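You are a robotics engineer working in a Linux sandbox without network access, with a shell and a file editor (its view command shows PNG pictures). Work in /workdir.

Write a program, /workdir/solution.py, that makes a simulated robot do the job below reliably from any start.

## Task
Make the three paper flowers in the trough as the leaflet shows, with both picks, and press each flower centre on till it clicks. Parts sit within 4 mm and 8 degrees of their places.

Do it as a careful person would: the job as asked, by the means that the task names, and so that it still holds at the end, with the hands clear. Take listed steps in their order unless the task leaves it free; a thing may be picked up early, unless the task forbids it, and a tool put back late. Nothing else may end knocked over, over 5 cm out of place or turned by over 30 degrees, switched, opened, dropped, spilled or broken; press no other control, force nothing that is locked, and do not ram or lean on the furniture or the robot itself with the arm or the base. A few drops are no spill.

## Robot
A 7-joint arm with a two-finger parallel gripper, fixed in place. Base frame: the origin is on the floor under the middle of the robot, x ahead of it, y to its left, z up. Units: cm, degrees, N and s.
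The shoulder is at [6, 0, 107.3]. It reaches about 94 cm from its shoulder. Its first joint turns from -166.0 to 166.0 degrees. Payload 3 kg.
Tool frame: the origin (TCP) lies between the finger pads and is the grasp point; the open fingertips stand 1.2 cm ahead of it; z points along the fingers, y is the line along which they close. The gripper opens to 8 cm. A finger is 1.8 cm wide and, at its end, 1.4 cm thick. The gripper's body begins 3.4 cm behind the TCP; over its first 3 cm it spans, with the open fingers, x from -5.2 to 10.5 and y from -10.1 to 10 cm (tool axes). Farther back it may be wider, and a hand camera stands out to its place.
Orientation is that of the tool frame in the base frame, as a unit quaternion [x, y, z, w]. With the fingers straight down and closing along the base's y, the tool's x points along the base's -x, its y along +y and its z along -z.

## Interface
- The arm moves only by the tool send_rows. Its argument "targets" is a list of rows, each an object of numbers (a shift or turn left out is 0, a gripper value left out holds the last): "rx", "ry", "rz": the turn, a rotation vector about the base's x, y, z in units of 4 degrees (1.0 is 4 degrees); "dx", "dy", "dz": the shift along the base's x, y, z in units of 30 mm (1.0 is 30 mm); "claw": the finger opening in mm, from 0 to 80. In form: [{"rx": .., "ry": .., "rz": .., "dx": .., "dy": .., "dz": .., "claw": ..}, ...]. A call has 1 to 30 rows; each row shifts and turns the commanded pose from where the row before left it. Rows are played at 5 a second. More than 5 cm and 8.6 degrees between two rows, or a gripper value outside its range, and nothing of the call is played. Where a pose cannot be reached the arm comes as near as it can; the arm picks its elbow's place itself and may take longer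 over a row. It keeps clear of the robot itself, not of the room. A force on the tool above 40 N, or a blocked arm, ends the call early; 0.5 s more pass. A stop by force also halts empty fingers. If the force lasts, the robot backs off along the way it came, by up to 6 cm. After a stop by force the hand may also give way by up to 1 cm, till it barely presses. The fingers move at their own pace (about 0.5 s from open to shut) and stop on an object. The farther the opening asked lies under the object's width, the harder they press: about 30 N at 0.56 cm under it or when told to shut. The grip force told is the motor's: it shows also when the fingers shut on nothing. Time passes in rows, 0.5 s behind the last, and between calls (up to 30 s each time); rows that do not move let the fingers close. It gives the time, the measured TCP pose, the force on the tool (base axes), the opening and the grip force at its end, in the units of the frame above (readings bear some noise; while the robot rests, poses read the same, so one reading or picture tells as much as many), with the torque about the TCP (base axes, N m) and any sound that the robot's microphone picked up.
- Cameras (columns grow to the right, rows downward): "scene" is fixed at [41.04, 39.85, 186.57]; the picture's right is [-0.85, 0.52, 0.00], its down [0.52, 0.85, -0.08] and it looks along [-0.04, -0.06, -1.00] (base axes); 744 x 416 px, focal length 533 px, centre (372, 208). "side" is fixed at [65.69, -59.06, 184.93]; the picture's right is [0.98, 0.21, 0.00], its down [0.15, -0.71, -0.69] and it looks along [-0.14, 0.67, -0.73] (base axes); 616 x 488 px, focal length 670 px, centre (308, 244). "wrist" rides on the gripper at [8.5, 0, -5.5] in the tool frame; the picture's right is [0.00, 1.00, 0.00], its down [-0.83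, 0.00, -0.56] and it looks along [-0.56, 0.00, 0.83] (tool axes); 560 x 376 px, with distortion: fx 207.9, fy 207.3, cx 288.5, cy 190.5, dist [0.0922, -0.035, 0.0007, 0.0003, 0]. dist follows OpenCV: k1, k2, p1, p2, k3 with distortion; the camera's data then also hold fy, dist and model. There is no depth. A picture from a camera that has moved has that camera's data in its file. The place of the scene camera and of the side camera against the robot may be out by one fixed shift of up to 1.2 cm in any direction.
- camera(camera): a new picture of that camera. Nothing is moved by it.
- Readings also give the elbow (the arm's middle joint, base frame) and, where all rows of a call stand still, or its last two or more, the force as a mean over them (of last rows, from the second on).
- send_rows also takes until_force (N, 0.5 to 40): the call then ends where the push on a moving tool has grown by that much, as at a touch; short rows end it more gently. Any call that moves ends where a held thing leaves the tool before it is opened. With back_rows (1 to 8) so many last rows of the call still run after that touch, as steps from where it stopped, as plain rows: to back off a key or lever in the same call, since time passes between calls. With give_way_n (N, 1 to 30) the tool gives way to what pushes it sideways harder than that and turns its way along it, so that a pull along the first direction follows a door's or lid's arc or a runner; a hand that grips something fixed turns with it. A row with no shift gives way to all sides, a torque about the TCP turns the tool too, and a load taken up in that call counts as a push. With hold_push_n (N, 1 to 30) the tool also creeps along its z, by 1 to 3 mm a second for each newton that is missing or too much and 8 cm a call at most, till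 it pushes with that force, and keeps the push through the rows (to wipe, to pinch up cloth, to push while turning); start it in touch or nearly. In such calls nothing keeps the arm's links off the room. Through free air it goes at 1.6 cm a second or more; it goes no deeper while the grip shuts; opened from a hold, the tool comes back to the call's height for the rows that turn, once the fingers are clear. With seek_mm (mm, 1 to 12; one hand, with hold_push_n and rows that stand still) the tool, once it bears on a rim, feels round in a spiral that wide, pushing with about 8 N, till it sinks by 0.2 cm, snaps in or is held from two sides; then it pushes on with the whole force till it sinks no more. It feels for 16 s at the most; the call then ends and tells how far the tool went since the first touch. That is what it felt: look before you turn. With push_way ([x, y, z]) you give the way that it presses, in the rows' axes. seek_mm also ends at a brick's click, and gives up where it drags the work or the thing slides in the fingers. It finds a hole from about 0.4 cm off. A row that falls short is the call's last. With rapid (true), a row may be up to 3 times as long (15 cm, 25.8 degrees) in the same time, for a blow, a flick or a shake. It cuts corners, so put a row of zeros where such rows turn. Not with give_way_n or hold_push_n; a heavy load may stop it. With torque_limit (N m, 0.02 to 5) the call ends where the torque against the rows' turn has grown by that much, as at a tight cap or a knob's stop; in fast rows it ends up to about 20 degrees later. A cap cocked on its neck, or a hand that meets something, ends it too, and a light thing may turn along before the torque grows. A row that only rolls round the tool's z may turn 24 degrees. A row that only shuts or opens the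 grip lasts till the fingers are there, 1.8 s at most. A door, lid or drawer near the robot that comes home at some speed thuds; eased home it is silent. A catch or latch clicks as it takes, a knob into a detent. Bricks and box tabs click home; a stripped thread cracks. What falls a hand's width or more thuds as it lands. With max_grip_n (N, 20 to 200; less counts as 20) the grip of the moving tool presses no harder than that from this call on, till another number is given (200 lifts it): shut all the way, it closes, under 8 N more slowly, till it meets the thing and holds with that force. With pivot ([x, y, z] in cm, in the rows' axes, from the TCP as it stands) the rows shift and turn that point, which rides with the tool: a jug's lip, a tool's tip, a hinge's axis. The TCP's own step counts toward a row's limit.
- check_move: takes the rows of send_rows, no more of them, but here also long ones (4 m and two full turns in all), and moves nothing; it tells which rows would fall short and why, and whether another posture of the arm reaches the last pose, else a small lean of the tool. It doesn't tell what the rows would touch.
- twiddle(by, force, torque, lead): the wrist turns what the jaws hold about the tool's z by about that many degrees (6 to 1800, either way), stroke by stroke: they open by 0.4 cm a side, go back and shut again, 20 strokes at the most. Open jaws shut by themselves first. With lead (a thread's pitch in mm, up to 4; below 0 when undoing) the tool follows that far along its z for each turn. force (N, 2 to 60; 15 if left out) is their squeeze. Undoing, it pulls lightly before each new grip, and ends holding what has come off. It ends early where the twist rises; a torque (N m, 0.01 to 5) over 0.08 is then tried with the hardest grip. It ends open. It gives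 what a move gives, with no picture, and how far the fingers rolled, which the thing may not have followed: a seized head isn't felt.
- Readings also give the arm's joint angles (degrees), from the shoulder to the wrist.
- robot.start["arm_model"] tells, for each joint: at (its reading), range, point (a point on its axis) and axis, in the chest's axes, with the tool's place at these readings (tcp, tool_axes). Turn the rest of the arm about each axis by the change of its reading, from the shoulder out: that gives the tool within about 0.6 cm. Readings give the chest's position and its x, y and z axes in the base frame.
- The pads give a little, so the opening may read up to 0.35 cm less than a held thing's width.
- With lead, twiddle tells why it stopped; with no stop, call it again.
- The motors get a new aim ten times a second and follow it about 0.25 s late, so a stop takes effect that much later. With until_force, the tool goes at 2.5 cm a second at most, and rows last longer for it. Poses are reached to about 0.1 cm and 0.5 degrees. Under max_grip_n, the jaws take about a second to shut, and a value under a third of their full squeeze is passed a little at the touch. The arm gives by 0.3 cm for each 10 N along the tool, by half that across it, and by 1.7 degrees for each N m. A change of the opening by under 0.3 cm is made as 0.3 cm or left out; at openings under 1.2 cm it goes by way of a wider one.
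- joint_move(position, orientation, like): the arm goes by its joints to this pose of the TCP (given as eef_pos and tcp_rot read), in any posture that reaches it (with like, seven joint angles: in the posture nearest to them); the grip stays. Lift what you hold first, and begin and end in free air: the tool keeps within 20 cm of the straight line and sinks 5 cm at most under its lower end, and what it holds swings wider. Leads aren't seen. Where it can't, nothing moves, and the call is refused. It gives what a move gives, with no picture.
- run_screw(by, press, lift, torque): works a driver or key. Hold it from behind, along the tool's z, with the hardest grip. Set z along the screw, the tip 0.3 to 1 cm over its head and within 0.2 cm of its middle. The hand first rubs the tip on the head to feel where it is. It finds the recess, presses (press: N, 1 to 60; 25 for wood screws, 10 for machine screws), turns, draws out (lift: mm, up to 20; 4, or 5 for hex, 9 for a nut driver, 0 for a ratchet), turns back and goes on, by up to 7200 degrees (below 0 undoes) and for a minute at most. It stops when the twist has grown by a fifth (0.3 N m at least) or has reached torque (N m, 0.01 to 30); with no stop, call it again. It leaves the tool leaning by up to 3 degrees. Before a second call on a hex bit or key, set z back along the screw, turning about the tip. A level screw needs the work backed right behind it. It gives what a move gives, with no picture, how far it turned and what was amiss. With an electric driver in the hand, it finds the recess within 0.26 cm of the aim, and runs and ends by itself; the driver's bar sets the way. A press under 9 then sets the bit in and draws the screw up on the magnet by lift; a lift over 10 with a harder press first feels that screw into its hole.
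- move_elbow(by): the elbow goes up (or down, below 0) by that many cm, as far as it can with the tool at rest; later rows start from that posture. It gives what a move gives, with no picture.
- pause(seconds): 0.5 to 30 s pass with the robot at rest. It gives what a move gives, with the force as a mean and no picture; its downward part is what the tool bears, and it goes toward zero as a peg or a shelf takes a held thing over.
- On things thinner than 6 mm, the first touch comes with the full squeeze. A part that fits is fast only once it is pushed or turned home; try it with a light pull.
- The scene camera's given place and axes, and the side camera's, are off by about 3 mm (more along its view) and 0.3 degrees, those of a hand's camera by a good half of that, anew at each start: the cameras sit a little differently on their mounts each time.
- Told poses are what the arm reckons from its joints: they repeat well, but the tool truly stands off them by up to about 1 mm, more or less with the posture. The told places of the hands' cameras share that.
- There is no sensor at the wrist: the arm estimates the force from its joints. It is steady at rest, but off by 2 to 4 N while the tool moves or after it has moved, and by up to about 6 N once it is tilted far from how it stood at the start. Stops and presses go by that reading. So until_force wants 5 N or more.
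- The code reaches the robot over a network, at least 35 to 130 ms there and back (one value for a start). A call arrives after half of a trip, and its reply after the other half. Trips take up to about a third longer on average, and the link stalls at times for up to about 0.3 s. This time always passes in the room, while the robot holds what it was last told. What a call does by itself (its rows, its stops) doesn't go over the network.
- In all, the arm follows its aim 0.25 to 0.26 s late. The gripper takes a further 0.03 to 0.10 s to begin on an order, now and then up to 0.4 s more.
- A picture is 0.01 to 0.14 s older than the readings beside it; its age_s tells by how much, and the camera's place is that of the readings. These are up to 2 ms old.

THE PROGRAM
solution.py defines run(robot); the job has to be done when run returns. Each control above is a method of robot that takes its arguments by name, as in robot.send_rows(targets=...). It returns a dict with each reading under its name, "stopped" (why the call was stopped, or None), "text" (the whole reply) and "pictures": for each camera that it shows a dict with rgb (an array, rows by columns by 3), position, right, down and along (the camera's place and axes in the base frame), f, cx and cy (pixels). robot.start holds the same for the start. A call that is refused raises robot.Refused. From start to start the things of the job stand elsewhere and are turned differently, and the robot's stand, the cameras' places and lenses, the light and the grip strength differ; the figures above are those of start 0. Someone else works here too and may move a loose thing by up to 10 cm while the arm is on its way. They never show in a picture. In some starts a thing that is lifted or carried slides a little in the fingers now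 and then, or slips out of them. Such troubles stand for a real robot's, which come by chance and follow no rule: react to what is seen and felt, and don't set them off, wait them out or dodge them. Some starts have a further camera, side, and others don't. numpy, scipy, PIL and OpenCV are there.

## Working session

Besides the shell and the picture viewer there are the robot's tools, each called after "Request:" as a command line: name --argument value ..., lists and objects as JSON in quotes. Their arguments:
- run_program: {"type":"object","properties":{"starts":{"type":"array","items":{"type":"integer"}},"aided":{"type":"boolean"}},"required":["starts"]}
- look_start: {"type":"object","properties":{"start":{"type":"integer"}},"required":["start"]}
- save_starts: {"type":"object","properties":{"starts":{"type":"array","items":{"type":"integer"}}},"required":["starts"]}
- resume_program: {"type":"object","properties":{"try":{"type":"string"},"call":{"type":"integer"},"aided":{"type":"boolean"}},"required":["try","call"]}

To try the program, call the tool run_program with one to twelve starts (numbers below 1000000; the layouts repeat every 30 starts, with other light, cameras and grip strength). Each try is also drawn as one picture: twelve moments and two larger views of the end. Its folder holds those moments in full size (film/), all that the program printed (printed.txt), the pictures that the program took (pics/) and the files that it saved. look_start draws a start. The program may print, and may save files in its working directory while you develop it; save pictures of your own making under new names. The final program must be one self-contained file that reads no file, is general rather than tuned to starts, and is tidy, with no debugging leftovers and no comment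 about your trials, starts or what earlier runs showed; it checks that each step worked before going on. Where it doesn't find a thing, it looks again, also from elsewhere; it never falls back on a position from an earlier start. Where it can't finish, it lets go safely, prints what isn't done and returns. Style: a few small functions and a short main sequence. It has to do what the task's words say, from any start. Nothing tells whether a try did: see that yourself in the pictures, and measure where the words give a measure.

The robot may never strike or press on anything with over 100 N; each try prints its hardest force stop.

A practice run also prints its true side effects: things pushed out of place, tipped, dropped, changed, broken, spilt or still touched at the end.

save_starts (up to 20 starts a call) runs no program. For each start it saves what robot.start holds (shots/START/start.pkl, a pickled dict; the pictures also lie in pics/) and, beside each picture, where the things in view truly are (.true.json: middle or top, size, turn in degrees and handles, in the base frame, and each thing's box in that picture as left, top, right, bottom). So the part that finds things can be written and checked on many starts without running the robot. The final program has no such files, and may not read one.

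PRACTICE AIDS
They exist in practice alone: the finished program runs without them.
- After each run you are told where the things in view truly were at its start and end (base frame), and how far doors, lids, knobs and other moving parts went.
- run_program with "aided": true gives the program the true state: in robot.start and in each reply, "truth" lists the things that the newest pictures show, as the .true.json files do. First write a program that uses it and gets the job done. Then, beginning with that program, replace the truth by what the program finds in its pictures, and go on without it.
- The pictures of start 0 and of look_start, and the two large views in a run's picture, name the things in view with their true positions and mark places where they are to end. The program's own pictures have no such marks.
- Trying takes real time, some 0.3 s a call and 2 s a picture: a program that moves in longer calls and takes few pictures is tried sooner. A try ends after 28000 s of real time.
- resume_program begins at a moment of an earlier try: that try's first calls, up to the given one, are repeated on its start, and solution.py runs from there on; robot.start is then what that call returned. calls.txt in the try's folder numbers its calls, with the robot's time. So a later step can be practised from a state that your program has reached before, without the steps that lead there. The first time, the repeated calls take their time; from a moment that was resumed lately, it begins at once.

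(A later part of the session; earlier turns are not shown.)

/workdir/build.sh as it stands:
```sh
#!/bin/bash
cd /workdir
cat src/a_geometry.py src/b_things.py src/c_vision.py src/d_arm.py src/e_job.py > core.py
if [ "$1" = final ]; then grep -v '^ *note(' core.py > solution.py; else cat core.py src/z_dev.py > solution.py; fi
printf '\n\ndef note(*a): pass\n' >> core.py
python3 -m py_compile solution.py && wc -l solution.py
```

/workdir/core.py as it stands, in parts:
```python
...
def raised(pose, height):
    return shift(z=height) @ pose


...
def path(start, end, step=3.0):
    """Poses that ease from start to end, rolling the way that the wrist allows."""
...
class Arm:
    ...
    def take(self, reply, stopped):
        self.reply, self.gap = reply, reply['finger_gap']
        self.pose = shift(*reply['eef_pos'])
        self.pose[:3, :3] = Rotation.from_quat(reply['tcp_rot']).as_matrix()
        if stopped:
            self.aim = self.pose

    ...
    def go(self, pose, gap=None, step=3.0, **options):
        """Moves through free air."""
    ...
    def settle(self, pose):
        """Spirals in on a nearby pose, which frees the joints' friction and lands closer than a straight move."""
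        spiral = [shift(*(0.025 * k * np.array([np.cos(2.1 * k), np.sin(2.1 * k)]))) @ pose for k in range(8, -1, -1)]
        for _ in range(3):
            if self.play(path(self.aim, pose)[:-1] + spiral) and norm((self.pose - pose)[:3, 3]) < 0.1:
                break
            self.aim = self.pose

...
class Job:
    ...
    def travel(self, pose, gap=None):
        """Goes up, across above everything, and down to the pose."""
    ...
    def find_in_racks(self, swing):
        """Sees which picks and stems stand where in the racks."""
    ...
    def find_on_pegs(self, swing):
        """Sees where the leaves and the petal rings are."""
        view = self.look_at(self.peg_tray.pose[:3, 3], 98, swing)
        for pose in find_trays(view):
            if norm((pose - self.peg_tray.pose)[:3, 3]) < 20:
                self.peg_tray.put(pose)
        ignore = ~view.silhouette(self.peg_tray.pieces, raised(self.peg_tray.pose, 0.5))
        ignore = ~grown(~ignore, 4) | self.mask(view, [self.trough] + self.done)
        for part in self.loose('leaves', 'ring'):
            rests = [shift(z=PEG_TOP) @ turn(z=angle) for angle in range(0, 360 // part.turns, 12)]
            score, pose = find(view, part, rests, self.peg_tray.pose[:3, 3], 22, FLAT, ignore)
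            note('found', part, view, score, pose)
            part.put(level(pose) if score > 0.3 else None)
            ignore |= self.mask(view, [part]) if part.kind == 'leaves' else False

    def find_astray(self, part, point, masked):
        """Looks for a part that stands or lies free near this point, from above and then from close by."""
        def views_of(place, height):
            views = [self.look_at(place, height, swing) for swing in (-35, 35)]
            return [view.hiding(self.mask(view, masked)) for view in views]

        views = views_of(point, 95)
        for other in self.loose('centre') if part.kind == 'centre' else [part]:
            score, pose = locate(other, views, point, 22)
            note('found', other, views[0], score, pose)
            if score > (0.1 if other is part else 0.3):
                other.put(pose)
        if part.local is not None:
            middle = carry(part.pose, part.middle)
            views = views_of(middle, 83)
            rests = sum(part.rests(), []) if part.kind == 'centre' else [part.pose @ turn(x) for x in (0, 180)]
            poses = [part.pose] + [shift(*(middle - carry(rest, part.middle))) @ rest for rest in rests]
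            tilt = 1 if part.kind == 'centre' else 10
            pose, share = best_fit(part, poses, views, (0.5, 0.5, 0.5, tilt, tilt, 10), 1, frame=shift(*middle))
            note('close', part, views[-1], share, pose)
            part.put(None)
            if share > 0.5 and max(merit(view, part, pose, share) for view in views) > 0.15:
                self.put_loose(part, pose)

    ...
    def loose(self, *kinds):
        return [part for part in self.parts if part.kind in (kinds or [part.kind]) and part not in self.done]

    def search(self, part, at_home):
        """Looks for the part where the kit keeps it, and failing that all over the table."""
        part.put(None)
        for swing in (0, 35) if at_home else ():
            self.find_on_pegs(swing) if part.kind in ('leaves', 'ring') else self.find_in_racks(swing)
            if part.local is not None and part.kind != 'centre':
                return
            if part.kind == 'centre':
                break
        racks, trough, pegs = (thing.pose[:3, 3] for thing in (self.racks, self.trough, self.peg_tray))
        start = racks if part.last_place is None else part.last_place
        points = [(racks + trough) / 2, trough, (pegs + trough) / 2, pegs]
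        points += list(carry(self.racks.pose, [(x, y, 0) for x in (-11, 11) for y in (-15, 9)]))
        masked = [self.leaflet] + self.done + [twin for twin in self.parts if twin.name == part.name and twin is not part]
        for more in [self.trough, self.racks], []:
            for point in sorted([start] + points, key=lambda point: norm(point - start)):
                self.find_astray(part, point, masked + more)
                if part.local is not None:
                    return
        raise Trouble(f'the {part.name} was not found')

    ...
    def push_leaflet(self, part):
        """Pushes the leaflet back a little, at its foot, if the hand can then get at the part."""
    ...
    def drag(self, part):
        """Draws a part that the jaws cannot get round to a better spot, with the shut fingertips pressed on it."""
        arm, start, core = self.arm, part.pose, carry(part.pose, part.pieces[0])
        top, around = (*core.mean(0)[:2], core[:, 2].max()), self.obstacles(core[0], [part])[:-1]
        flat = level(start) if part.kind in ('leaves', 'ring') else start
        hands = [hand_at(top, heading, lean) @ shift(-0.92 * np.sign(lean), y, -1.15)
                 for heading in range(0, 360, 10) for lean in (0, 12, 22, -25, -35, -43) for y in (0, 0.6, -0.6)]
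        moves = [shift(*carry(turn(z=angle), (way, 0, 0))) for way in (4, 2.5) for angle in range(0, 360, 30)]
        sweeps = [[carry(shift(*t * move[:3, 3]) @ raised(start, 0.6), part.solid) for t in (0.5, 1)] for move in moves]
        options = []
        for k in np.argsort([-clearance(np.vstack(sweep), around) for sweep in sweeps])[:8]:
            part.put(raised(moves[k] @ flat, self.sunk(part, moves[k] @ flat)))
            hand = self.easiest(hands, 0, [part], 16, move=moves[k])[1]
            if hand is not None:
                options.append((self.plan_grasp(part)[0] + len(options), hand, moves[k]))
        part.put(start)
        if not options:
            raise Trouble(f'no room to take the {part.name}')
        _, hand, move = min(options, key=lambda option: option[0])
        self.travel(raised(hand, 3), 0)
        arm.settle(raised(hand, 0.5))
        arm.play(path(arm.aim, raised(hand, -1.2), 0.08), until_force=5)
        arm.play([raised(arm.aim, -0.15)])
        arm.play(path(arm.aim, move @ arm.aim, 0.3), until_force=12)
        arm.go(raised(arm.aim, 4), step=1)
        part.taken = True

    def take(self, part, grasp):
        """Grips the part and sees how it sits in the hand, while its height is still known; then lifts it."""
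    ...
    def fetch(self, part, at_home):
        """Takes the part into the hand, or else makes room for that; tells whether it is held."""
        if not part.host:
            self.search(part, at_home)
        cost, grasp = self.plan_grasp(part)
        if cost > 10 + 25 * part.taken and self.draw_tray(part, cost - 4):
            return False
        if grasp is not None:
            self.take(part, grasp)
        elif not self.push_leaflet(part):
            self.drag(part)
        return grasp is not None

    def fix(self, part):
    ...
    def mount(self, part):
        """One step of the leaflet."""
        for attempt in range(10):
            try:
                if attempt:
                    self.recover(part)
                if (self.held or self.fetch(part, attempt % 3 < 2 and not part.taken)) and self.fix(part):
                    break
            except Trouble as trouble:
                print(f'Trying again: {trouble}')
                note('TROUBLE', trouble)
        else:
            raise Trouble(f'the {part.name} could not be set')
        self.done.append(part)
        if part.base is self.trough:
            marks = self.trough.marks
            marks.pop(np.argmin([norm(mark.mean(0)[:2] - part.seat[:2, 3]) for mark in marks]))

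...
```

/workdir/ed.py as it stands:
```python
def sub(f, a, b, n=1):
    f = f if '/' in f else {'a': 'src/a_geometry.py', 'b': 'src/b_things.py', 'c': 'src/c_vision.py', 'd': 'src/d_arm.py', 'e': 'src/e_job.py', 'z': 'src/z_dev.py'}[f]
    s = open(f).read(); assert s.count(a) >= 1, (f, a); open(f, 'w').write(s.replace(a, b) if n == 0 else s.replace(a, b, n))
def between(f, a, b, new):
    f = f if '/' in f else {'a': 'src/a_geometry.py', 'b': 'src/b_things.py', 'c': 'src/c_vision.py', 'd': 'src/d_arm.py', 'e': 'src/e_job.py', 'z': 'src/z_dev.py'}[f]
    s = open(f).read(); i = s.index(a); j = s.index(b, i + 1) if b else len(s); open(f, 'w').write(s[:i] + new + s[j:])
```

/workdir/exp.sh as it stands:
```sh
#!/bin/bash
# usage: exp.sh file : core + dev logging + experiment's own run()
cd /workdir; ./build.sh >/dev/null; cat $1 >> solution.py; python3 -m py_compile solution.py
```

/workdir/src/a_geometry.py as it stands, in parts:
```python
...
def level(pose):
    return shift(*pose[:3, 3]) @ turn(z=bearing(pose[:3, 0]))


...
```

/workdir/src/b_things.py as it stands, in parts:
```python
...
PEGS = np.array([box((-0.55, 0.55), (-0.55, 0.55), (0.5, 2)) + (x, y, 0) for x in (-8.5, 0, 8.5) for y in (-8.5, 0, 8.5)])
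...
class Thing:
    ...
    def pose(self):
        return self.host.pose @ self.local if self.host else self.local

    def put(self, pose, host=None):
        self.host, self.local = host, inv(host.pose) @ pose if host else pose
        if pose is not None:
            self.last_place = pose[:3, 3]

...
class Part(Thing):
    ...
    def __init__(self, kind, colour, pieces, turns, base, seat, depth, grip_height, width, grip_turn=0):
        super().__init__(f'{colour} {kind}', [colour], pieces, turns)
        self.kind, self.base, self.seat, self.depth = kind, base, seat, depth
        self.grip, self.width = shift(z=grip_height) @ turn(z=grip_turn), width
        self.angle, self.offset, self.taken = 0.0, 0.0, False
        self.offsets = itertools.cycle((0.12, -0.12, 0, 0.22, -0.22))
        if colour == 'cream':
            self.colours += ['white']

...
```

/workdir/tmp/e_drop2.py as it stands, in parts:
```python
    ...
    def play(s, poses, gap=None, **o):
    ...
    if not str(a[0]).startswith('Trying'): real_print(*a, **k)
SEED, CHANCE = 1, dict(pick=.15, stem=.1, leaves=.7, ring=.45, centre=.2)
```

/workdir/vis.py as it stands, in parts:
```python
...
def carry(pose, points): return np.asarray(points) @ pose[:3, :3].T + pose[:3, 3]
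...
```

```bash
cd /workdir && cat > tmp/p52.py <<'E'
from ed import *
sub('e', '''            part.put(level(pose) if score > 0.3 else None)
''', '''            on_peg = score > 0.3 and norm(PEGS.mean(1) - carry(inv(self.peg_tray.pose), pose[:3, 3]), axis=1).min() < 1.5
            part.put(level(pose) if on_peg else None)
''')
sub('e', "for other in self.loose('centre') if part.kind == 'centre' else [part]:", "for other in [part] if part.kind in ('leaves', 'ring') else {part, *self.loose('centre')}:")
between('e', "        part.put(None)\n        for swing in (0, 35) if at_home", "        points = [(racks + trough) / 2", '''        start = self.racks.pose[:3, 3] if part.last_place is None else part.last_place
        for swing in 0, 35:
            part.put(None)
            self.find_on_pegs(swing) if part.kind in ('leaves', 'ring') else self.find_in_racks(swing)
            if part.kind == 'centre' or not at_home:
                break
            if part.local is not None:
                return
        part.put(None)
        racks, trough, pegs = (thing.pose[:3, 3] for thing in (self.racks, self.trough, self.peg_tray))
''')
sub('e', '''        self.travel(raised(hand, 3), 0)
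        arm.settle(raised(hand, 0.5))
        arm.play(path(arm.aim, raised(hand, -1.2), 0.08), until_force=5)
''', '''        self.travel(raised(hand, 3), 0)
        arm.go(raised(hand, 1), step=1, until_force=12)
        arm.play(path(arm.aim, raised(hand, -1.2), 0.1), until_force=5)
''')
sub('e', '''        if grasp is not None:
            self.take(part, grasp)
        elif not self.push_leaflet(part):
            self.drag(part)
        return grasp is not None
''', '''        if grasp is not None and part.misses < 2:
            part.misses += part.taken
            self.take(part, grasp)
        elif grasp is not None or not self.push_leaflet(part):
            self.drag(part)
        part.misses = 0
        return self.held is not None
''')
sub('b', "self.angle, self.offset, self.taken = 0.0, 0.0, False", "self.angle, self.offset, self.taken, self.misses = 0.0, 0.0, False, 0")
sub('e', "for attempt in range(10):", "for attempt in range(13):")
sub('tmp/e_drop2.py', "SEED, CHANCE = 1, dict(pick=.15, stem=.1, leaves=.7, ring=.45, centre=.2)", "SEED, CHANCE = 2, dict(pick=.6, stem=.25, leaves=.6, ring=.4, centre=.6)")
E
python3 tmp/p52.py && ./exp.sh tmp/e_drop2.py
```

```text
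(no output)
```

Request:
run_program --starts '[1,5,7,8,9,10,14,17,19,22,26,28]' --aided true

```text
start 1: the program crashed; ended at 9 s after 8 calls; force stops 0; side effects: none; picture: runs/052_start1/film.png
truly, at the start (base frame, cm): flower trough middle [48.9, 38.6, 77.4], turned -129.0 degrees; short stem middle [74.5, 27.7, 79.9], turned -41.0 degrees; leaf pair middle [25.1, 51.4, 76.7], turned -49.0 degrees; large petal ring middle [29.6, 70.3, 76.9], turned -39.0 degrees; small petal ring middle [30.5, 58.0, 76.8], turned -39.0 degrees; long stem middle [79.3, 23.4, 81.4], turned -41.0 degrees; leaf pair middle [18.6, 56.8, 76.7], turned -34.0 degrees; large petal ring middle [23.0, 75.7, 76.9], turned -39.0 degrees; small petal ring middle [23.9, 63.4, 76.8], turned -39.0 degrees; medium stem middle [69.6, 32.0, 80.6], turned -41.0 degrees; leaf pair middle [12.0, 62.1, 76.7], turned -19.0 degrees; large petal ring middle [36.3, 64.9, 76.9], turned -39.0 degrees; small petal ring middle [17.4, 68.7, 76.8], turned -39.0 degrees; heart pick middle [71.1, 18.7, 78.3], turned -41.0 degrees; butterfly pick middle [65.5, 23.6, 78.3], turned -41.0 degrees; flower centre middle [80.3, 14.2, 76.3], turned 88.0 degrees
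truly, at the end (base frame, cm): flower trough middle [48.9, 38.6, 77.4], turned -129.0 degrees; short stem middle [74.5, 27.7, 79.9], turned -41.0 degrees; leaf pair middle [25.1, 51.4, 76.7], turned -49.0 degrees; large petal ring middle [29.6, 70.3, 76.9], turned -39.0 degrees; small petal ring middle [30.5, 58.0, 76.8], turned -39.0 degrees; long stem middle [79.3, 23.4, 81.4], turned -41.0 degrees; leaf pair middle [18.6, 56.8, 76.7], turned -34.0 degrees; large petal ring middle [23.0, 75.7, 76.9], turned -39.0 degrees; small petal ring middle [23.9, 63.4, 76.8], turned -39.0 degrees; medium stem middle [69.6, 32.0, 80.6], turned -41.0 degrees; leaf pair middle [12.0, 62.1, 76.7], turned -19.0 degrees; large petal ring middle [36.3, 64.9, 76.9], turned -39.0 degrees; small petal ring middle [17.4, 68.7, 76.8], turned -39.0 degrees; heart pick middle [71.1, 18.7, 78.3], turned -41.0 degrees; butterfly pick middle [65.5, 23.6, 78.3], turned -41.0 degrees; flower centre middle [80.3, 14.2, 76.3], turned 88.0 degrees
Traceback (most recent call last):
  File "solution.py", line 1453, in run
    real_run(Spy(robot))
    ~~~~~~~~^^^^^^^^^^^^
  File "solution.py", line 1476, in real_run
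    try: job.mount(part); res = 'ok'
         ~~~~~~~~~^^^^^^
  File "solution.py", line 1357, in mount
    if (self.held or self.fetch(part, attempt % 3 < 2 and not part.taken)) and self.fix(part):
                     ~~~~~~~~~~^^^^^^^^^^^^^^^^^^^^^^^^^^^^^^^^^^^^^^^^^^
  File "solution.py", line 1327, in fetch
    self.search(part, at_home)
    ~~~~~~~~~~~^^^^^^^^^^^^^^^
  File "solution.py", line 942, in search
    start = self.racks.pose[:3, 3] if part.last_place is None else part.last_place
            ~~~~~~~~~~~~~~~^^^^^^^
TypeError: 'NoneType' object is not subscriptable

start 5: the program crashed; ended at 10 s after 8 calls; force stops 0; side effects: none; picture: runs/052_start5/film.png
truly, at the start (base frame, cm): flower trough middle [46.4, 41.6, 77.4], turned 22.0 degrees; short stem middle [77.4, 29.1, 79.9], turned -48.0 degrees; leaf pair middle [25.1, 57.6, 76.7], turned -57.0 degrees; large petal ring middle [32.2, 75.8, 76.9], turned -47.0 degrees; small petal ring middle [31.3, 63.4, 76.8], turned -47.0 degrees; long stem middle [81.8, 24.3, 81.4], turned -48.0 degrees; leaf pair middle [19.3, 63.9, 76.7], turned -42.0 degrees; large petal ring middle [26.4, 82.0, 76.9], turned -47.0 degrees; small petal ring middle [25.6, 69.7, 76.8], turned -47.0 degrees; medium stem middle [73.1, 33.9, 80.6], turned -48.0 degrees; leaf pair middle [13.5, 70.1, 76.7], turned -27.0 degrees; large petal ring middle [38.0, 69.5, 76.9], turned -47.0 degrees; small petal ring middle [19.8, 75.8, 76.8], turned -47.0 degrees; heart pick middle [73.1, 20.5, 78.3], turned -48.0 degrees; butterfly pick middle [68.0, 26.1, 78.3], turned -48.0 degrees; flower centre middle [76.1, 23.4, 76.3], turned 110.0 degrees
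truly, at the end (base frame, cm): flower trough middle [46.4, 41.6, 77.4], turned 22.0 degrees; short stem middle [77.4, 29.1, 79.9], turned -48.0 degrees; leaf pair middle [25.1, 57.6, 76.7], turned -57.0 degrees; large petal ring middle [32.2, 75.8, 76.9], turned -47.0 degrees; small petal ring middle [31.3, 63.4, 76.8], turned -47.0 degrees; long stem middle [81.8, 24.3, 81.4], turned -48.0 degrees; leaf pair middle [19.3, 63.9, 76.7], turned -42.0 degrees; large petal ring middle [26.4, 82.0, 76.9], turned -47.0 degrees; small petal ring middle [25.6, 69.7, 76.8], turned -47.0 degrees; medium stem middle [73.1, 33.9, 80.6], turned -48.0 degrees; leaf pair middle [13.5, 70.1, 76.7], turned -27.0 degrees; large petal ring middle [38.0, 69.5, 76.9], turned -47.0 degrees; small petal ring middle [19.8, 75.8, 76.8], turned -47.0 degrees; heart pick middle [73.1, 20.5, 78.3], turned -48.0 degrees; butterfly pick middle [68.0, 26.1, 78.3], turned -48.0 degrees; flower centre middle [76.1, 23.4, 76.3], turned 110.0 degrees
Traceback (most recent call last):
  File "solution.py", line 1453, in run
    real_run(Spy(robot))
    ~~~~~~~~^^^^^^^^^^^^
  File "solution.py", line 1476, in real_run
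    try: job.mount(part); res = 'ok'
         ~~~~~~~~~^^^^^^
  File "solution.py", line 1357, in mount
    if (self.held or self.fetch(part, attempt % 3 < 2 and not part.taken)) and self.fix(part):
                     ~~~~~~~~~~^^^^^^^^^^^^^^^^^^^^^^^^^^^^^^^^^^^^^^^^^^
  File "solution.py", line 1327, in fetch
    self.search(part, at_home)
    ~~~~~~~~~~~^^^^^^^^^^^^^^^
  File "solution.py", line 942, in search
    start = self.racks.pose[:3, 3] if part.last_place is None else part.last_place
            ~~~~~~~~~~~~~~~^^^^^^^
TypeError: 'NoneType' object is not subscriptable

start 7: the program crashed; ended at 10 s after 8 calls; force stops 0; side effects: none; picture: runs/052_start7/film.png
truly, at the start (base frame, cm): flower trough middle [45.6, 47.0, 77.4], turned -130.0 degrees; short stem middle [68.5, 31.0, 79.9], turned -34.0 degrees; leaf pair middle [21.3, 56.7, 76.7], turned -55.0 degrees; large petal ring middle [27.7, 75.1, 76.9], turned -45.0 degrees; small petal ring middle [27.3, 62.8, 76.8], turned -45.0 degrees; long stem middle [73.9, 27.3, 81.4], turned -34.0 degrees; leaf pair middle [15.3, 62.7, 76.7], turned -40.0 degrees; large petal ring middle [21.6, 81.1, 76.9], turned -45.0 degrees; small petal ring middle [21.3, 68.8, 76.8], turned -45.0 degrees; medium stem middle [63.1, 34.6, 80.6], turned -34.0 degrees; leaf pair middle [9.3, 68.8, 76.7], turned -25.0 degrees; large petal ring middle [33.7, 69.1, 76.9], turned -45.0 degrees; small petal ring middle [15.3, 74.7, 76.8], turned -45.0 degrees; heart pick middle [66.4, 21.5, 78.3], turned -34.0 degrees; butterfly pick middle [60.1, 25.7, 78.3], turned -34.0 degrees; flower centre middle [71.4, 15.2, 76.3], turned -67.0 degrees
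truly, at the end (base frame, cm): flower trough middle [45.6, 47.0, 77.4], turned -130.0 degrees; short stem middle [68.5, 31.0, 79.9], turned -34.0 degrees; leaf pair middle [21.3, 56.7, 76.7], turned -55.0 degrees; large petal ring middle [27.7, 75.1, 76.9], turned -45.0 degrees; small petal ring middle [27.3, 62.8, 76.8], turned -45.0 degrees; long stem middle [73.9, 27.3, 81.4], turned -34.0 degrees; leaf pair middle [15.3, 62.7, 76.7], turned -40.0 degrees; large petal ring middle [21.6, 81.1, 76.9], turned -45.0 degrees; small petal ring middle [21.3, 68.8, 76.8], turned -45.0 degrees; medium stem middle [63.1, 34.6, 80.6], turned -34.0 degrees; leaf pair middle [9.3, 68.8, 76.7], turned -25.0 degrees; large petal ring middle [33.7, 69.1, 76.9], turned -45.0 degrees; small petal ring middle [15.3, 74.7, 76.8], turned -45.0 degrees; heart pick middle [66.4, 21.5, 78.3], turned -34.0 degrees; butterfly pick middle [60.1, 25.7, 78.3], turned -34.0 degrees; flower centre middle [71.4, 15.2, 76.3], turned -67.0 degrees
Traceback (most recent call last):
  File "solution.py", line 1453, in run
    real_run(Spy(robot))
    ~~~~~~~~^^^^^^^^^^^^
  File "solution.py", line 1476, in real_run
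    try: job.mount(part); res = 'ok'
         ~~~~~~~~~^^^^^^
  File "solution.py", line 1357, in mount
    if (self.held or self.fetch(part, attempt % 3 < 2 and not part.taken)) and self.fix(part):
                     ~~~~~~~~~~^^^^^^^^^^^^^^^^^^^^^^^^^^^^^^^^^^^^^^^^^^
  File "solution.py", line 1327, in fetch
    self.search(part, at_home)
    ~~~~~~~~~~~^^^^^^^^^^^^^^^
  File "solution.py", line 942, in search
    start = self.racks.pose[:3, 3] if part.last_place is None else part.last_place
            ~~~~~~~~~~~~~~~^^^^^^^
TypeError: 'NoneType' object is not subscriptable

start 8: the program crashed; ended at 10 s after 8 calls; force stops 0; side effects: none; picture: runs/052_start8/film.png
truly, at the start (base frame, cm): flower trough middle [46.5, 32.7, 77.4], turned -154.0 degrees; short stem middle [69.2, 23.0, 79.9], turned -44.0 degrees; leaf pair middle [23.4, 43.3, 76.7], turned -61.0 degrees; large petal ring middle [31.5, 61.0, 76.9], turned -51.0 degrees; small petal ring middle [30.0, 48.7, 76.8], turned -51.0 degrees; long stem middle [73.9, 18.5, 81.4], turned -44.0 degrees; leaf pair middle [18.0, 49.8, 76.7], turned -46.0 degrees; large petal ring middle [26.1, 67.5, 76.9], turned -51.0 degrees; small petal ring middle [24.6, 55.2, 76.8], turned -51.0 degrees; medium stem middle [64.6, 27.6, 80.6], turned -44.0 degrees; leaf pair middle [12.6, 56.4, 76.7], turned -31.0 degrees; large petal ring middle [37.0, 54.3, 76.9], turned -51.0 degrees; small petal ring middle [19.2, 61.8, 76.8], turned -51.0 degrees; heart pick middle [65.5, 14.1, 78.3], turned -44.0 degrees; butterfly pick middle [60.1, 19.3, 78.3], turned -44.0 degrees; flower centre middle [75.6, 22.7, 76.3], turned -177.0 degrees
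truly, at the end (base frame, cm): flower trough middle [46.5, 32.7, 77.4], turned -154.0 degrees; short stem middle [69.2, 23.0, 79.9], turned -44.0 degrees; leaf pair middle [23.4, 43.3, 76.7], turned -61.0 degrees; large petal ring middle [31.5, 61.0, 76.9], turned -51.0 degrees; small petal ring middle [30.0, 48.7, 76.8], turned -51.0 degrees; long stem middle [73.9, 18.5, 81.4], turned -44.0 degrees; leaf pair middle [18.0, 49.8, 76.7], turned -46.0 degrees; large petal ring middle [26.1, 67.5, 76.9], turned -51.0 degrees; small petal ring middle [24.6, 55.2, 76.8], turned -51.0 degrees; medium stem middle [64.6, 27.6, 80.6], turned -44.0 degrees; leaf pair middle [12.6, 56.4, 76.7], turned -31.0 degrees; large petal ring middle [37.0, 54.3, 76.9], turned -51.0 degrees; small petal ring middle [19.2, 61.8, 76.8], turned -51.0 degrees; heart pick middle [65.5, 14.1, 78.3], turned -44.0 degrees; butterfly pick middle [60.1, 19.3, 78.3], turned -44.0 degrees; flower centre middle [75.6, 22.7, 76.3], turned -177.0 degrees
Traceback (most recent call last):
  File "solution.py", line 1453, in run
    real_run(Spy(robot))
    ~~~~~~~~^^^^^^^^^^^^
  File "solution.py", line 1476, in real_run
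    try: job.mount(part); res = 'ok'
         ~~~~~~~~~^^^^^^
  File "solution.py", line 1357, in mount
    if (self.held or self.fetch(part, attempt % 3 < 2 and not part.taken)) and self.fix(part):
                     ~~~~~~~~~~^^^^^^^^^^^^^^^^^^^^^^^^^^^^^^^^^^^^^^^^^^
  File "solution.py", line 1327, in fetch
    self.search(part, at_home)
    ~~~~~~~~~~~^^^^^^^^^^^^^^^
  File "solution.py", line 942, in search
    start = self.racks.pose[:3, 3] if part.last_place is None else part.last_place
            ~~~~~~~~~~~~~~~^^^^^^^
TypeError: 'NoneType' object is not subscriptable

start 9: the program crashed; ended at 10 s after 8 calls; force stops 0; side effects: none; picture: runs/052_start9/film.png
truly, at the start (base frame, cm): flower trough middle [56.1, 28.0, 77.4], turned 70.0 degrees; short stem middle [82.1, 20.1, 79.9], turned -49.0 degrees; leaf pair middle [28.3, 45.1, 76.7], turned -63.0 degrees; large petal ring middle [37.3, 62.4, 76.9], turned -53.0 degrees; small petal ring middle [35.1, 50.2, 76.8], turned -53.0 degrees; long stem middle [86.3, 15.3, 81.4], turned -49.0 degrees; leaf pair middle [23.2, 51.9, 76.7], turned -48.0 degrees; large petal ring middle [32.2, 69.2, 76.9], turned -53.0 degrees; small petal ring middle [30.1, 57.0, 76.8], turned -53.0 degrees; medium stem middle [77.8, 25.0, 80.6], turned -49.0 degrees; leaf pair middle [18.2, 58.8, 76.7], turned -33.0 degrees; large petal ring middle [42.4, 55.5, 76.9], turned -53.0 degrees; small petal ring middle [25.0, 63.8, 76.8], turned -53.0 degrees; heart pick middle [77.6, 11.6, 78.3], turned -49.0 degrees; butterfly pick middle [72.7, 17.2, 78.3], turned -49.0 degrees; flower centre middle [82.6, 10.1, 76.3], turned -92.0 degrees
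truly, at the end (base frame, cm): flower trough middle [56.1, 28.0, 77.4], turned 70.0 degrees; short stem middle [82.1, 20.1, 79.9], turned -49.0 degrees; leaf pair middle [28.3, 45.1, 76.7], turned -63.0 degrees; large petal ring middle [37.3, 62.4, 76.9], turned -53.0 degrees; small petal ring middle [35.1, 50.2, 76.8], turned -53.0 degrees; long stem middle [86.3, 15.3, 81.4], turned -49.0 degrees; leaf pair middle [23.2, 51.9, 76.7], turned -48.0 degrees; large petal ring middle [32.2, 69.2, 76.9], turned -53.0 degrees; small petal ring middle [30.1, 57.0, 76.8], turned -53.0 degrees; medium stem middle [77.8, 25.0, 80.6], turned -49.0 degrees; leaf pair middle [18.2, 58.8, 76.7], turned -33.0 degrees; large petal ring middle [42.4, 55.5, 76.9], turned -53.0 degrees; small petal ring middle [25.0, 63.8, 76.8], turned -53.0 degrees; heart pick middle [77.6, 11.6, 78.3], turned -49.0 degrees; butterfly pick middle [72.7, 17.2, 78.3], turned -49.0 degrees; flower centre middle [82.6, 10.1, 76.3], turned -92.0 degrees
Traceback (most recent call last):
  File "solution.py", line 1453, in run
    real_run(Spy(robot))
    ~~~~~~~~^^^^^^^^^^^^
  File "solution.py", line 1476, in real_run
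    try: job.mount(part); res = 'ok'
         ~~~~~~~~~^^^^^^
  File "solution.py", line 1357, in mount
    if (self.held or self.fetch(part, attempt % 3 < 2 and not part.taken)) and self.fix(part):
                     ~~~~~~~~~~^^^^^^^^^^^^^^^^^^^^^^^^^^^^^^^^^^^^^^^^^^
  File "solution.py", line 1327, in fetch
    self.search(part, at_home)
    ~~~~~~~~~~~^^^^^^^^^^^^^^^
  File "solution.py", line 942, in search
    start = self.racks.pose[:3, 3] if part.last_place is None else part.last_place
            ~~~~~~~~~~~~~~~^^^^^^^
TypeError: 'NoneType' object is not subscriptable

start 10: the program crashed; ended at 9 s after 8 calls; force stops 0; side effects: none; picture: runs/052_start10/film.png
truly, at the start (base frame, cm): flower trough middle [56.4, 33.7, 77.4], turned 180.0 degrees; short stem middle [83.3, 24.7, 79.9], turned -38.0 degrees; leaf pair middle [35.8, 48.3, 76.7], turned -47.0 degrees; large petal ring middle [39.5, 67.3, 76.9], turned -37.0 degrees; small petal ring middle [40.9, 55.0, 76.8], turned -37.0 degrees; long stem middle [88.5, 20.7, 81.4], turned -38.0 degrees; leaf pair middle [29.0, 53.4, 76.7], turned -32.0 degrees; large petal ring middle [32.7, 72.5, 76.9], turned -37.0 degrees; small petal ring middle [34.1, 60.2, 76.8], turned -37.0 degrees; medium stem middle [78.2, 28.7, 80.6], turned -38.0 degrees; leaf pair middle [22.2, 58.5, 76.7], turned -17.0 degrees; large petal ring middle [46.4, 62.2, 76.9], turned -37.0 degrees; small petal ring middle [27.4, 65.2, 76.8], turned -37.0 degrees; heart pick middle [80.6, 15.5, 78.3], turned -38.0 degrees; butterfly pick middle [74.7, 20.1, 78.3], turned -38.0 degrees; flower centre middle [75.6, 14.6, 76.3], turned -79.0 degrees
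truly, at the end (base frame, cm): flower trough middle [56.4, 33.7, 77.4], turned 180.0 degrees; short stem middle [83.3, 24.7, 79.9], turned -38.0 degrees; leaf pair middle [35.8, 48.3, 76.7], turned -47.0 degrees; large petal ring middle [39.5, 67.3, 76.9], turned -37.0 degrees; small petal ring middle [40.9, 55.0, 76.8], turned -37.0 degrees; long stem middle [88.5, 20.7, 81.4], turned -38.0 degrees; leaf pair middle [29.0, 53.4, 76.7], turned -32.0 degrees; large petal ring middle [32.7, 72.5, 76.9], turned -37.0 degrees; small petal ring middle [34.1, 60.2, 76.8], turned -37.0 degrees; medium stem middle [78.2, 28.7, 80.6], turned -38.0 degrees; leaf pair middle [22.2, 58.5, 76.7], turned -17.0 degrees; large petal ring middle [46.4, 62.2, 76.9], turned -37.0 degrees; small petal ring middle [27.4, 65.2, 76.8], turned -37.0 degrees; heart pick middle [80.6, 15.5, 78.3], turned -38.0 degrees; butterfly pick middle [74.7, 20.1, 78.3], turned -38.0 degrees; flower centre middle [75.6, 14.6, 76.3], turned -79.0 degrees
Traceback (most recent call last):
  File "solution.py", line 1453, in run
    real_run(Spy(robot))
    ~~~~~~~~^^^^^^^^^^^^
  File "solution.py", line 1476, in real_run
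    try: job.mount(part); res = 'ok'
         ~~~~~~~~~^^^^^^
  File "solution.py", line 1357, in mount
    if (self.held or self.fetch(part, attempt % 3 < 2 and not part.taken)) and self.fix(part):
                     ~~~~~~~~~~^^^^^^^^^^^^^^^^^^^^^^^^^^^^^^^^^^^^^^^^^^
  File "solution.py", line 1327, in fetch
    self.search(part, at_home)
    ~~~~~~~~~~~^^^^^^^^^^^^^^^
  File "solution.py", line 942, in search
    start = self.racks.pose[:3, 3] if part.last_place is None else part.last_place
            ~~~~~~~~~~~~~~~^^^^^^^
TypeError: 'NoneType' object is not subscriptable

start 14: the program crashed; ended at 10 s after 8 calls; force stops 0; side effects: none; picture: runs/052_start14/film.png
truly, at the start (base frame, cm): flower trough middle [51.9, 45.1, 77.4], turned 144.0 degrees; short stem middle [77.6, 30.5, 79.9], turned -39.0 degrees; leaf pair middle [27.7, 53.0, 76.7], turned -63.0 degrees; large petal ring middle [36.4, 70.4, 76.9], turned -53.0 degrees; small petal ring middle [34.4, 58.2, 76.8], turned -53.0 degrees; long stem middle [82.7, 26.5, 81.4], turned -39.0 degrees; leaf pair middle [22.5, 59.8, 76.7], turned -48.0 degrees; large petal ring middle [31.3, 77.2, 76.9], turned -53.0 degrees; small petal ring middle [29.3, 64.9, 76.8], turned -53.0 degrees; medium stem middle [72.6, 34.6, 80.6], turned -39.0 degrees; leaf pair middle [17.4, 66.6, 76.7], turned -33.0 degrees; large petal ring middle [41.6, 63.6, 76.9], turned -53.0 degrees; small petal ring middle [24.2, 71.7, 76.8], turned -53.0 degrees; heart pick middle [74.7, 21.3, 78.3], turned -39.0 degrees; butterfly pick middle [68.9, 26.0, 78.3], turned -39.0 degrees; flower centre middle [79.3, 14.8, 76.3], turned 143.0 degrees
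truly, at the end (base frame, cm): flower trough middle [51.9, 45.1, 77.4], turned 144.0 degrees; short stem middle [77.6, 30.5, 79.9], turned -39.0 degrees; leaf pair middle [27.7, 53.0, 76.7], turned -63.0 degrees; large petal ring middle [36.4, 70.4, 76.9], turned -53.0 degrees; small petal ring middle [34.4, 58.2, 76.8], turned -53.0 degrees; long stem middle [82.7, 26.5, 81.4], turned -39.0 degrees; leaf pair middle [22.5, 59.8, 76.7], turned -48.0 degrees; large petal ring middle [31.3, 77.2, 76.9], turned -53.0 degrees; small petal ring middle [29.3, 64.9, 76.8], turned -53.0 degrees; medium stem middle [72.6, 34.6, 80.6], turned -39.0 degrees; leaf pair middle [17.4, 66.6, 76.7], turned -33.0 degrees; large petal ring middle [41.6, 63.6, 76.9], turned -53.0 degrees; small petal ring middle [24.2, 71.7, 76.8], turned -53.0 degrees; heart pick middle [74.7, 21.3, 78.3], turned -39.0 degrees; butterfly pick middle [68.9, 26.0, 78.3], turned -39.0 degrees; flower centre middle [79.3, 14.8, 76.3], turned 143.0 degrees
Traceback (most recent call last):
  File "solution.py", line 1453, in run
    real_run(Spy(robot))
    ~~~~~~~~^^^^^^^^^^^^
  File "solution.py", line 1476, in real_run
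    try: job.mount(part); res = 'ok'
         ~~~~~~~~~^^^^^^
  File "solution.py", line 1357, in mount
    if (self.held or self.fetch(part, attempt % 3 < 2 and not part.taken)) and self.fix(part):
                     ~~~~~~~~~~^^^^^^^^^^^^^^^^^^^^^^^^^^^^^^^^^^^^^^^^^^
  File "solution.py", line 1327, in fetch
    self.search(part, at_home)
    ~~~~~~~~~~~^^^^^^^^^^^^^^^
  File "solution.py", line 942, in search
    start = self.racks.pose[:3, 3] if part.last_place is None else part.last_place
            ~~~~~~~~~~~~~~~^^^^^^^
TypeError: 'NoneType' object is not subscriptable

start 17: the program crashed; ended at 9 s after 8 calls; force stops 0; side effects: none; picture: runs/052_start17/film.png
truly, at the start (base frame, cm): flower trough middle [49.1, 50.6, 77.4], turned -126.0 degrees; short stem middle [77.0, 32.3, 79.9], turned -42.0 degrees; leaf pair middle [28.9, 53.3, 76.7], turned -58.0 degrees; large petal ring middle [36.1, 71.3, 76.9], turned -48.0 degrees; small petal ring middle [35.2, 59.0, 76.8], turned -48.0 degrees; long stem middle [81.9, 27.9, 81.4], turned -42.0 degrees; leaf pair middle [23.2, 59.5, 76.7], turned -43.0 degrees; large petal ring middle [30.4, 77.6, 76.9], turned -48.0 degrees; small petal ring middle [29.5, 65.3, 76.8], turned -48.0 degrees; medium stem middle [72.1, 36.6, 80.6], turned -42.0 degrees; leaf pair middle [17.5, 65.8, 76.7], turned -28.0 degrees; large petal ring middle [41.9, 65.0, 76.9], turned -48.0 degrees; small petal ring middle [23.8, 71.5, 76.8], turned -48.0 degrees; heart pick middle [73.6, 23.2, 78.3], turned -42.0 degrees; butterfly pick middle [68.0, 28.2, 78.3], turned -42.0 degrees; flower centre middle [61.1, 20.5, 76.3], turned -137.0 degrees
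truly, at the end (base frame, cm): flower trough middle [49.1, 50.6, 77.4], turned -126.0 degrees; short stem middle [77.0, 32.3, 79.9], turned -42.0 degrees; leaf pair middle [28.9, 53.3, 76.7], turned -58.0 degrees; large petal ring middle [36.1, 71.3, 76.9], turned -48.0 degrees; small petal ring middle [35.2, 59.0, 76.8], turned -48.0 degrees; long stem middle [81.9, 27.9, 81.4], turned -42.0 degrees; leaf pair middle [23.2, 59.5, 76.7], turned -43.0 degrees; large petal ring middle [30.4, 77.6, 76.9], turned -48.0 degrees; small petal ring middle [29.5, 65.3, 76.8], turned -48.0 degrees; medium stem middle [72.1, 36.6, 80.6], turned -42.0 degrees; leaf pair middle [17.5, 65.8, 76.7], turned -28.0 degrees; large petal ring middle [41.9, 65.0, 76.9], turned -48.0 degrees; small petal ring middle [23.8, 71.5, 76.8], turned -48.0 degrees; heart pick middle [73.6, 23.2, 78.3], turned -42.0 degrees; butterfly pick middle [68.0, 28.2, 78.3], turned -42.0 degrees; flower centre middle [61.1, 20.5, 76.3], turned -137.0 degrees
Traceback (most recent call last):
  File "solution.py", line 1453, in run
    real_run(Spy(robot))
    ~~~~~~~~^^^^^^^^^^^^
  File "solution.py", line 1476, in real_run
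    try: job.mount(part); res = 'ok'
         ~~~~~~~~~^^^^^^
  File "solution.py", line 1357, in mount
    if (self.held or self.fetch(part, attempt % 3 < 2 and not part.taken)) and self.fix(part):
                     ~~~~~~~~~~^^^^^^^^^^^^^^^^^^^^^^^^^^^^^^^^^^^^^^^^^^
  File "solution.py", line 1327, in fetch
    self.search(part, at_home)
    ~~~~~~~~~~~^^^^^^^^^^^^^^^
  File "solution.py", line 942, in search
    start = self.racks.pose[:3, 3] if part.last_place is None else part.last_place
            ~~~~~~~~~~~~~~~^^^^^^^
TypeError: 'NoneType' object is not subscriptable

start 19: the program crashed; ended at 10 s after 8 calls; force stops 0; side effects: none; picture: runs/052_start19/film.png
truly, at the start (base frame, cm): flower trough middle [58.3, 39.9, 77.4], turned -81.0 degrees; short stem middle [83.9, 22.6, 79.9], turned -53.0 degrees; leaf pair middle [36.6, 47.2, 76.7], turned -53.0 degrees; large petal ring middle [42.4, 65.8, 76.9], turned -43.0 degrees; small petal ring middle [42.4, 53.4, 76.8], turned -43.0 degrees; long stem middle [87.8, 17.4, 81.4], turned -53.0 degrees; leaf pair middle [30.4, 53.0, 76.7], turned -38.0 degrees; large petal ring middle [36.2, 71.6, 76.9], turned -43.0 degrees; small petal ring middle [36.2, 59.2, 76.8], turned -43.0 degrees; medium stem middle [79.9, 27.8, 80.6], turned -53.0 degrees; leaf pair middle [24.2, 58.9, 76.7], turned -23.0 degrees; large petal ring middle [48.6, 59.9, 76.9], turned -43.0 degrees; small petal ring middle [30.1, 65.0, 76.8], turned -43.0 degrees; heart pick middle [78.8, 14.4, 78.3], turned -53.0 degrees; butterfly pick middle [74.3, 20.3, 78.3], turned -53.0 degrees; flower centre middle [90.3, 9.4, 76.3], turned -115.0 degrees
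truly, at the end (base frame, cm): flower trough middle [58.3, 39.9, 77.4], turned -81.0 degrees; short stem middle [83.9, 22.6, 79.9], turned -53.0 degrees; leaf pair middle [36.6, 47.2, 76.7], turned -53.0 degrees; large petal ring middle [42.4, 65.8, 76.9], turned -43.0 degrees; small petal ring middle [42.4, 53.4, 76.8], turned -43.0 degrees; long stem middle [87.8, 17.4, 81.4], turned -53.0 degrees; leaf pair middle [30.4, 53.0, 76.7], turned -38.0 degrees; large petal ring middle [36.2, 71.6, 76.9], turned -43.0 degrees; small petal ring middle [36.2, 59.2, 76.8], turned -43.0 degrees; medium stem middle [79.9, 27.8, 80.6], turned -53.0 degrees; leaf pair middle [24.2, 58.9, 76.7], turned -23.0 degrees; large petal ring middle [48.6, 59.9, 76.9], turned -43.0 degrees; small petal ring middle [30.1, 65.0, 76.8], turned -43.0 degrees; heart pick middle [78.8, 14.4, 78.3], turned -53.0 degrees; butterfly pick middle [74.3, 20.3, 78.3], turned -53.0 degrees; flower centre middle [90.3, 9.4, 76.3], turned -115.0 degrees
Traceback (most recent call last):
  File "solution.py", line 1453, in run
    real_run(Spy(robot))
    ~~~~~~~~^^^^^^^^^^^^
  File "solution.py", line 1476, in real_run
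    try: job.mount(part); res = 'ok'
         ~~~~~~~~~^^^^^^
  File "solution.py", line 1357, in mount
    if (self.held or self.fetch(part, attempt % 3 < 2 and not part.taken)) and self.fix(part):
                     ~~~~~~~~~~^^^^^^^^^^^^^^^^^^^^^^^^^^^^^^^^^^^^^^^^^^
  File "solution.py", line 1327, in fetch
    self.search(part, at_home)
    ~~~~~~~~~~~^^^^^^^^^^^^^^^
  File "solution.py", line 942, in search
    start = self.racks.pose[:3, 3] if part.last_place is None else part.last_place
            ~~~~~~~~~~~~~~~^^^^^^^
TypeError: 'NoneType' object is not subscriptable

start 22: the program crashed; ended at 9 s after 8 calls; force stops 0; side effects: none; picture: runs/052_start22/film.png
truly, at the start (base frame, cm): flower trough middle [47.6, 36.0, 77.4], turned 57.0 degrees; short stem middle [67.0, 26.5, 79.9], turned -42.0 degrees; leaf pair middle [18.9, 49.5, 76.7], turned -57.0 degrees; large petal ring middle [25.9, 67.7, 76.9], turned -47.0 degrees; small petal ring middle [25.1, 55.3, 76.8], turned -47.0 degrees; long stem middle [71.8, 22.2, 81.4], turned -42.0 degrees; leaf pair middle [13.1, 55.7, 76.7], turned -42.0 degrees; large petal ring middle [20.1, 73.9, 76.9], turned -47.0 degrees; small petal ring middle [19.3, 61.5, 76.8], turned -47.0 degrees; medium stem middle [62.1, 30.8, 80.6], turned -42.0 degrees; leaf pair middle [7.3, 61.9, 76.7], turned -27.0 degrees; large petal ring middle [31.7, 61.4, 76.9], turned -47.0 degrees; small petal ring middle [13.5, 67.7, 76.8], turned -47.0 degrees; heart pick middle [63.5, 17.5, 78.3], turned -42.0 degrees; butterfly pick middle [58.0, 22.5, 78.3], turned -42.0 degrees; flower centre middle [67.2, 12.2, 76.3], turned -132.0 degrees
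truly, at the end (base frame, cm): flower trough middle [47.6, 36.0, 77.4], turned 57.0 degrees; short stem middle [67.0, 26.5, 79.9], turned -42.0 degrees; leaf pair middle [18.9, 49.5, 76.7], turned -57.0 degrees; large petal ring middle [25.9, 67.7, 76.9], turned -47.0 degrees; small petal ring middle [25.1, 55.3, 76.8], turned -47.0 degrees; long stem middle [71.8, 22.2, 81.4], turned -42.0 degrees; leaf pair middle [13.1, 55.7, 76.7], turned -42.0 degrees; large petal ring middle [20.1, 73.9, 76.9], turned -47.0 degrees; small petal ring middle [19.3, 61.5, 76.8], turned -47.0 degrees; medium stem middle [62.1, 30.8, 80.6], turned -42.0 degrees; leaf pair middle [7.3, 61.9, 76.7], turned -27.0 degrees; large petal ring middle [31.7, 61.4, 76.9], turned -47.0 degrees; small petal ring middle [13.5, 67.7, 76.8], turned -47.0 degrees; heart pick middle [63.5, 17.5, 78.3], turned -42.0 degrees; butterfly pick middle [58.0, 22.5, 78.3], turned -42.0 degrees; flower centre middle [67.2, 12.2, 76.3], turned -132.0 degrees
Traceback (most recent call last):
  File "solution.py", line 1453, in run
    real_run(Spy(robot))
    ~~~~~~~~^^^^^^^^^^^^
  File "solution.py", line 1476, in real_run
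    try: job.mount(part); res = 'ok'
         ~~~~~~~~~^^^^^^
  File "solution.py", line 1357, in mount
    if (self.held or self.fetch(part, attempt % 3 < 2 and not part.taken)) and self.fix(part):
                     ~~~~~~~~~~^^^^^^^^^^^^^^^^^^^^^^^^^^^^^^^^^^^^^^^^^^
  File "solution.py", line 1327, in fetch
    self.search(part, at_home)
    ~~~~~~~~~~~^^^^^^^^^^^^^^^
  File "solution.py", line 942, in search
    start = self.racks.pose[:3, 3] if part.last_place is None else part.last_place
            ~~~~~~~~~~~~~~~^^^^^^^
TypeError: 'NoneType' object is not subscriptable

start 26: the program crashed; ended at 9 s after 8 calls; force stops 0; side effects: none; picture: runs/052_start26/film.png
truly, at the start (base frame, cm): flower trough middle [59.1, 41.0, 77.4], turned -151.0 degrees; short stem middle [81.3, 27.7, 79.9], turned -47.0 degrees; leaf pair middle [33.3, 47.1, 76.7], turned -58.0 degrees; large petal ring middle [40.6, 65.1, 76.9], turned -48.0 degrees; small petal ring middle [39.6, 52.8, 76.8], turned -48.0 degrees; long stem middle [85.7, 22.9, 81.4], turned -47.0 degrees; leaf pair middle [27.6, 53.4, 76.7], turned -43.0 degrees; large petal ring middle [35.0, 71.4, 76.9], turned -48.0 degrees; small petal ring middle [33.9, 59.1, 76.8], turned -48.0 degrees; medium stem middle [76.9, 32.5, 80.6], turned -47.0 degrees; leaf pair middle [21.9, 59.8, 76.7], turned -28.0 degrees; large petal ring middle [46.4, 58.7, 76.9], turned -48.0 degrees; small petal ring middle [28.3, 65.4, 76.8], turned -48.0 degrees; heart pick middle [77.1, 19.0, 78.3], turned -47.0 degrees; butterfly pick middle [72.0, 24.5, 78.3], turned -47.0 degrees; flower centre middle [76.6, 10.6, 76.3], turned -112.0 degrees
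truly, at the end (base frame, cm): flower trough middle [59.1, 41.0, 77.4], turned -151.0 degrees; short stem middle [81.3, 27.7, 79.9], turned -47.0 degrees; leaf pair middle [33.3, 47.1, 76.7], turned -58.0 degrees; large petal ring middle [40.6, 65.1, 76.9], turned -48.0 degrees; small petal ring middle [39.6, 52.8, 76.8], turned -48.0 degrees; long stem middle [85.7, 22.9, 81.4], turned -47.0 degrees; leaf pair middle [27.6, 53.4, 76.7], turned -43.0 degrees; large petal ring middle [35.0, 71.4, 76.9], turned -48.0 degrees; small petal ring middle [33.9, 59.1, 76.8], turned -48.0 degrees; medium stem middle [76.9, 32.5, 80.6], turned -47.0 degrees; leaf pair middle [21.9, 59.8, 76.7], turned -28.0 degrees; large petal ring middle [46.4, 58.7, 76.9], turned -48.0 degrees; small petal ring middle [28.3, 65.4, 76.8], turned -48.0 degrees; heart pick middle [77.1, 19.0, 78.3], turned -47.0 degrees; butterfly pick middle [72.0, 24.5, 78.3], turned -47.0 degrees; flower centre middle [76.6, 10.6, 76.3], turned -112.0 degrees
Traceback (most recent call last):
  File "solution.py", line 1453, in run
    real_run(Spy(robot))
    ~~~~~~~~^^^^^^^^^^^^
  File "solution.py", line 1476, in real_run
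    try: job.mount(part); res = 'ok'
         ~~~~~~~~~^^^^^^
  File "solution.py", line 1357, in mount
    if (self.held or self.fetch(part, attempt % 3 < 2 and not part.taken)) and self.fix(part):
                     ~~~~~~~~~~^^^^^^^^^^^^^^^^^^^^^^^^^^^^^^^^^^^^^^^^^^
  File "solution.py", line 1327, in fetch
    self.search(part, at_home)
    ~~~~~~~~~~~^^^^^^^^^^^^^^^
  File "solution.py", line 942, in search
    start = self.racks.pose[:3, 3] if part.last_place is None else part.last_place
            ~~~~~~~~~~~~~~~^^^^^^^
TypeError: 'NoneType' object is not subscriptable

start 28: the program crashed; ended at 9 s after 8 calls; force stops 0; side effects: none; picture: runs/052_start28/film.png
truly, at the start (base frame, cm): flower trough middle [56.7, 24.8, 77.4], turned 52.0 degrees; short stem middle [81.6, 13.0, 79.9], turned -49.0 degrees; leaf pair middle [36.1, 33.0, 76.7], turned -54.0 degrees; large petal ring middle [42.3, 51.4, 76.9], turned -44.0 degrees; small petal ring middle [42.0, 39.0, 76.8], turned -44.0 degrees; long stem middle [85.9, 8.1, 81.4], turned -49.0 degrees; leaf pair middle [30.0, 38.9, 76.7], turned -39.0 degrees; large petal ring middle [36.2, 57.4, 76.9], turned -44.0 degrees; small petal ring middle [36.0, 45.0, 76.8], turned -44.0 degrees; medium stem middle [77.3, 17.9, 80.6], turned -49.0 degrees; leaf pair middle [24.0, 44.9, 76.7], turned -24.0 degrees; large petal ring middle [48.4, 45.4, 76.9], turned -44.0 degrees; small petal ring middle [30.0, 50.9, 76.8], turned -44.0 degrees; heart pick middle [77.2, 4.4, 78.3], turned -49.0 degrees; butterfly pick middle [72.2, 10.1, 78.3], turned -49.0 degrees; flower centre middle [86.6, 2.5, 76.3], turned -65.0 degrees
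truly, at the end (base frame, cm): flower trough middle [56.7, 24.8, 77.4], turned 52.0 degrees; short stem middle [81.6, 13.0, 79.9], turned -49.0 degrees; leaf pair middle [36.1, 33.0, 76.7], turned -54.0 degrees; large petal ring middle [42.3, 51.4, 76.9], turned -44.0 degrees; small petal ring middle [42.0, 39.0, 76.8], turned -44.0 degrees; long stem middle [85.9, 8.1, 81.4], turned -49.0 degrees; leaf pair middle [30.0, 38.9, 76.7], turned -39.0 degrees; large petal ring middle [36.2, 57.4, 76.9], turned -44.0 degrees; small petal ring middle [36.0, 45.0, 76.8], turned -44.0 degrees; medium stem middle [77.3, 17.9, 80.6], turned -49.0 degrees; leaf pair middle [24.0, 44.9, 76.7], turned -24.0 degrees; large petal ring middle [48.4, 45.4, 76.9], turned -44.0 degrees; small petal ring middle [30.0, 50.9, 76.8], turned -44.0 degrees; heart pick middle [77.2, 4.4, 78.3], turned -49.0 degrees; butterfly pick middle [72.2, 10.1, 78.3], turned -49.0 degrees; flower centre middle [86.6, 2.5, 76.3], turned -65.0 degrees
Traceback (most recent call last):
  File "solution.py", line 1453, in run
    real_run(Spy(robot))
    ~~~~~~~~^^^^^^^^^^^^
  File "solution.py", line 1476, in real_run
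    try: job.mount(part); res = 'ok'
         ~~~~~~~~~^^^^^^
  File "solution.py", line 1357, in mount
    if (self.held or self.fetch(part, attempt % 3 < 2 and not part.taken)) and self.fix(part):
                     ~~~~~~~~~~^^^^^^^^^^^^^^^^^^^^^^^^^^^^^^^^^^^^^^^^^^
  File "solution.py", line 1327, in fetch
    self.search(part, at_home)
    ~~~~~~~~~~~^^^^^^^^^^^^^^^
  File "solution.py", line 942, in search
    start = self.racks.pose[:3, 3] if part.last_place is None else part.last_place
            ~~~~~~~~~~~~~~~^^^^^^^
TypeError: 'NoneType' object is not subscriptable
```

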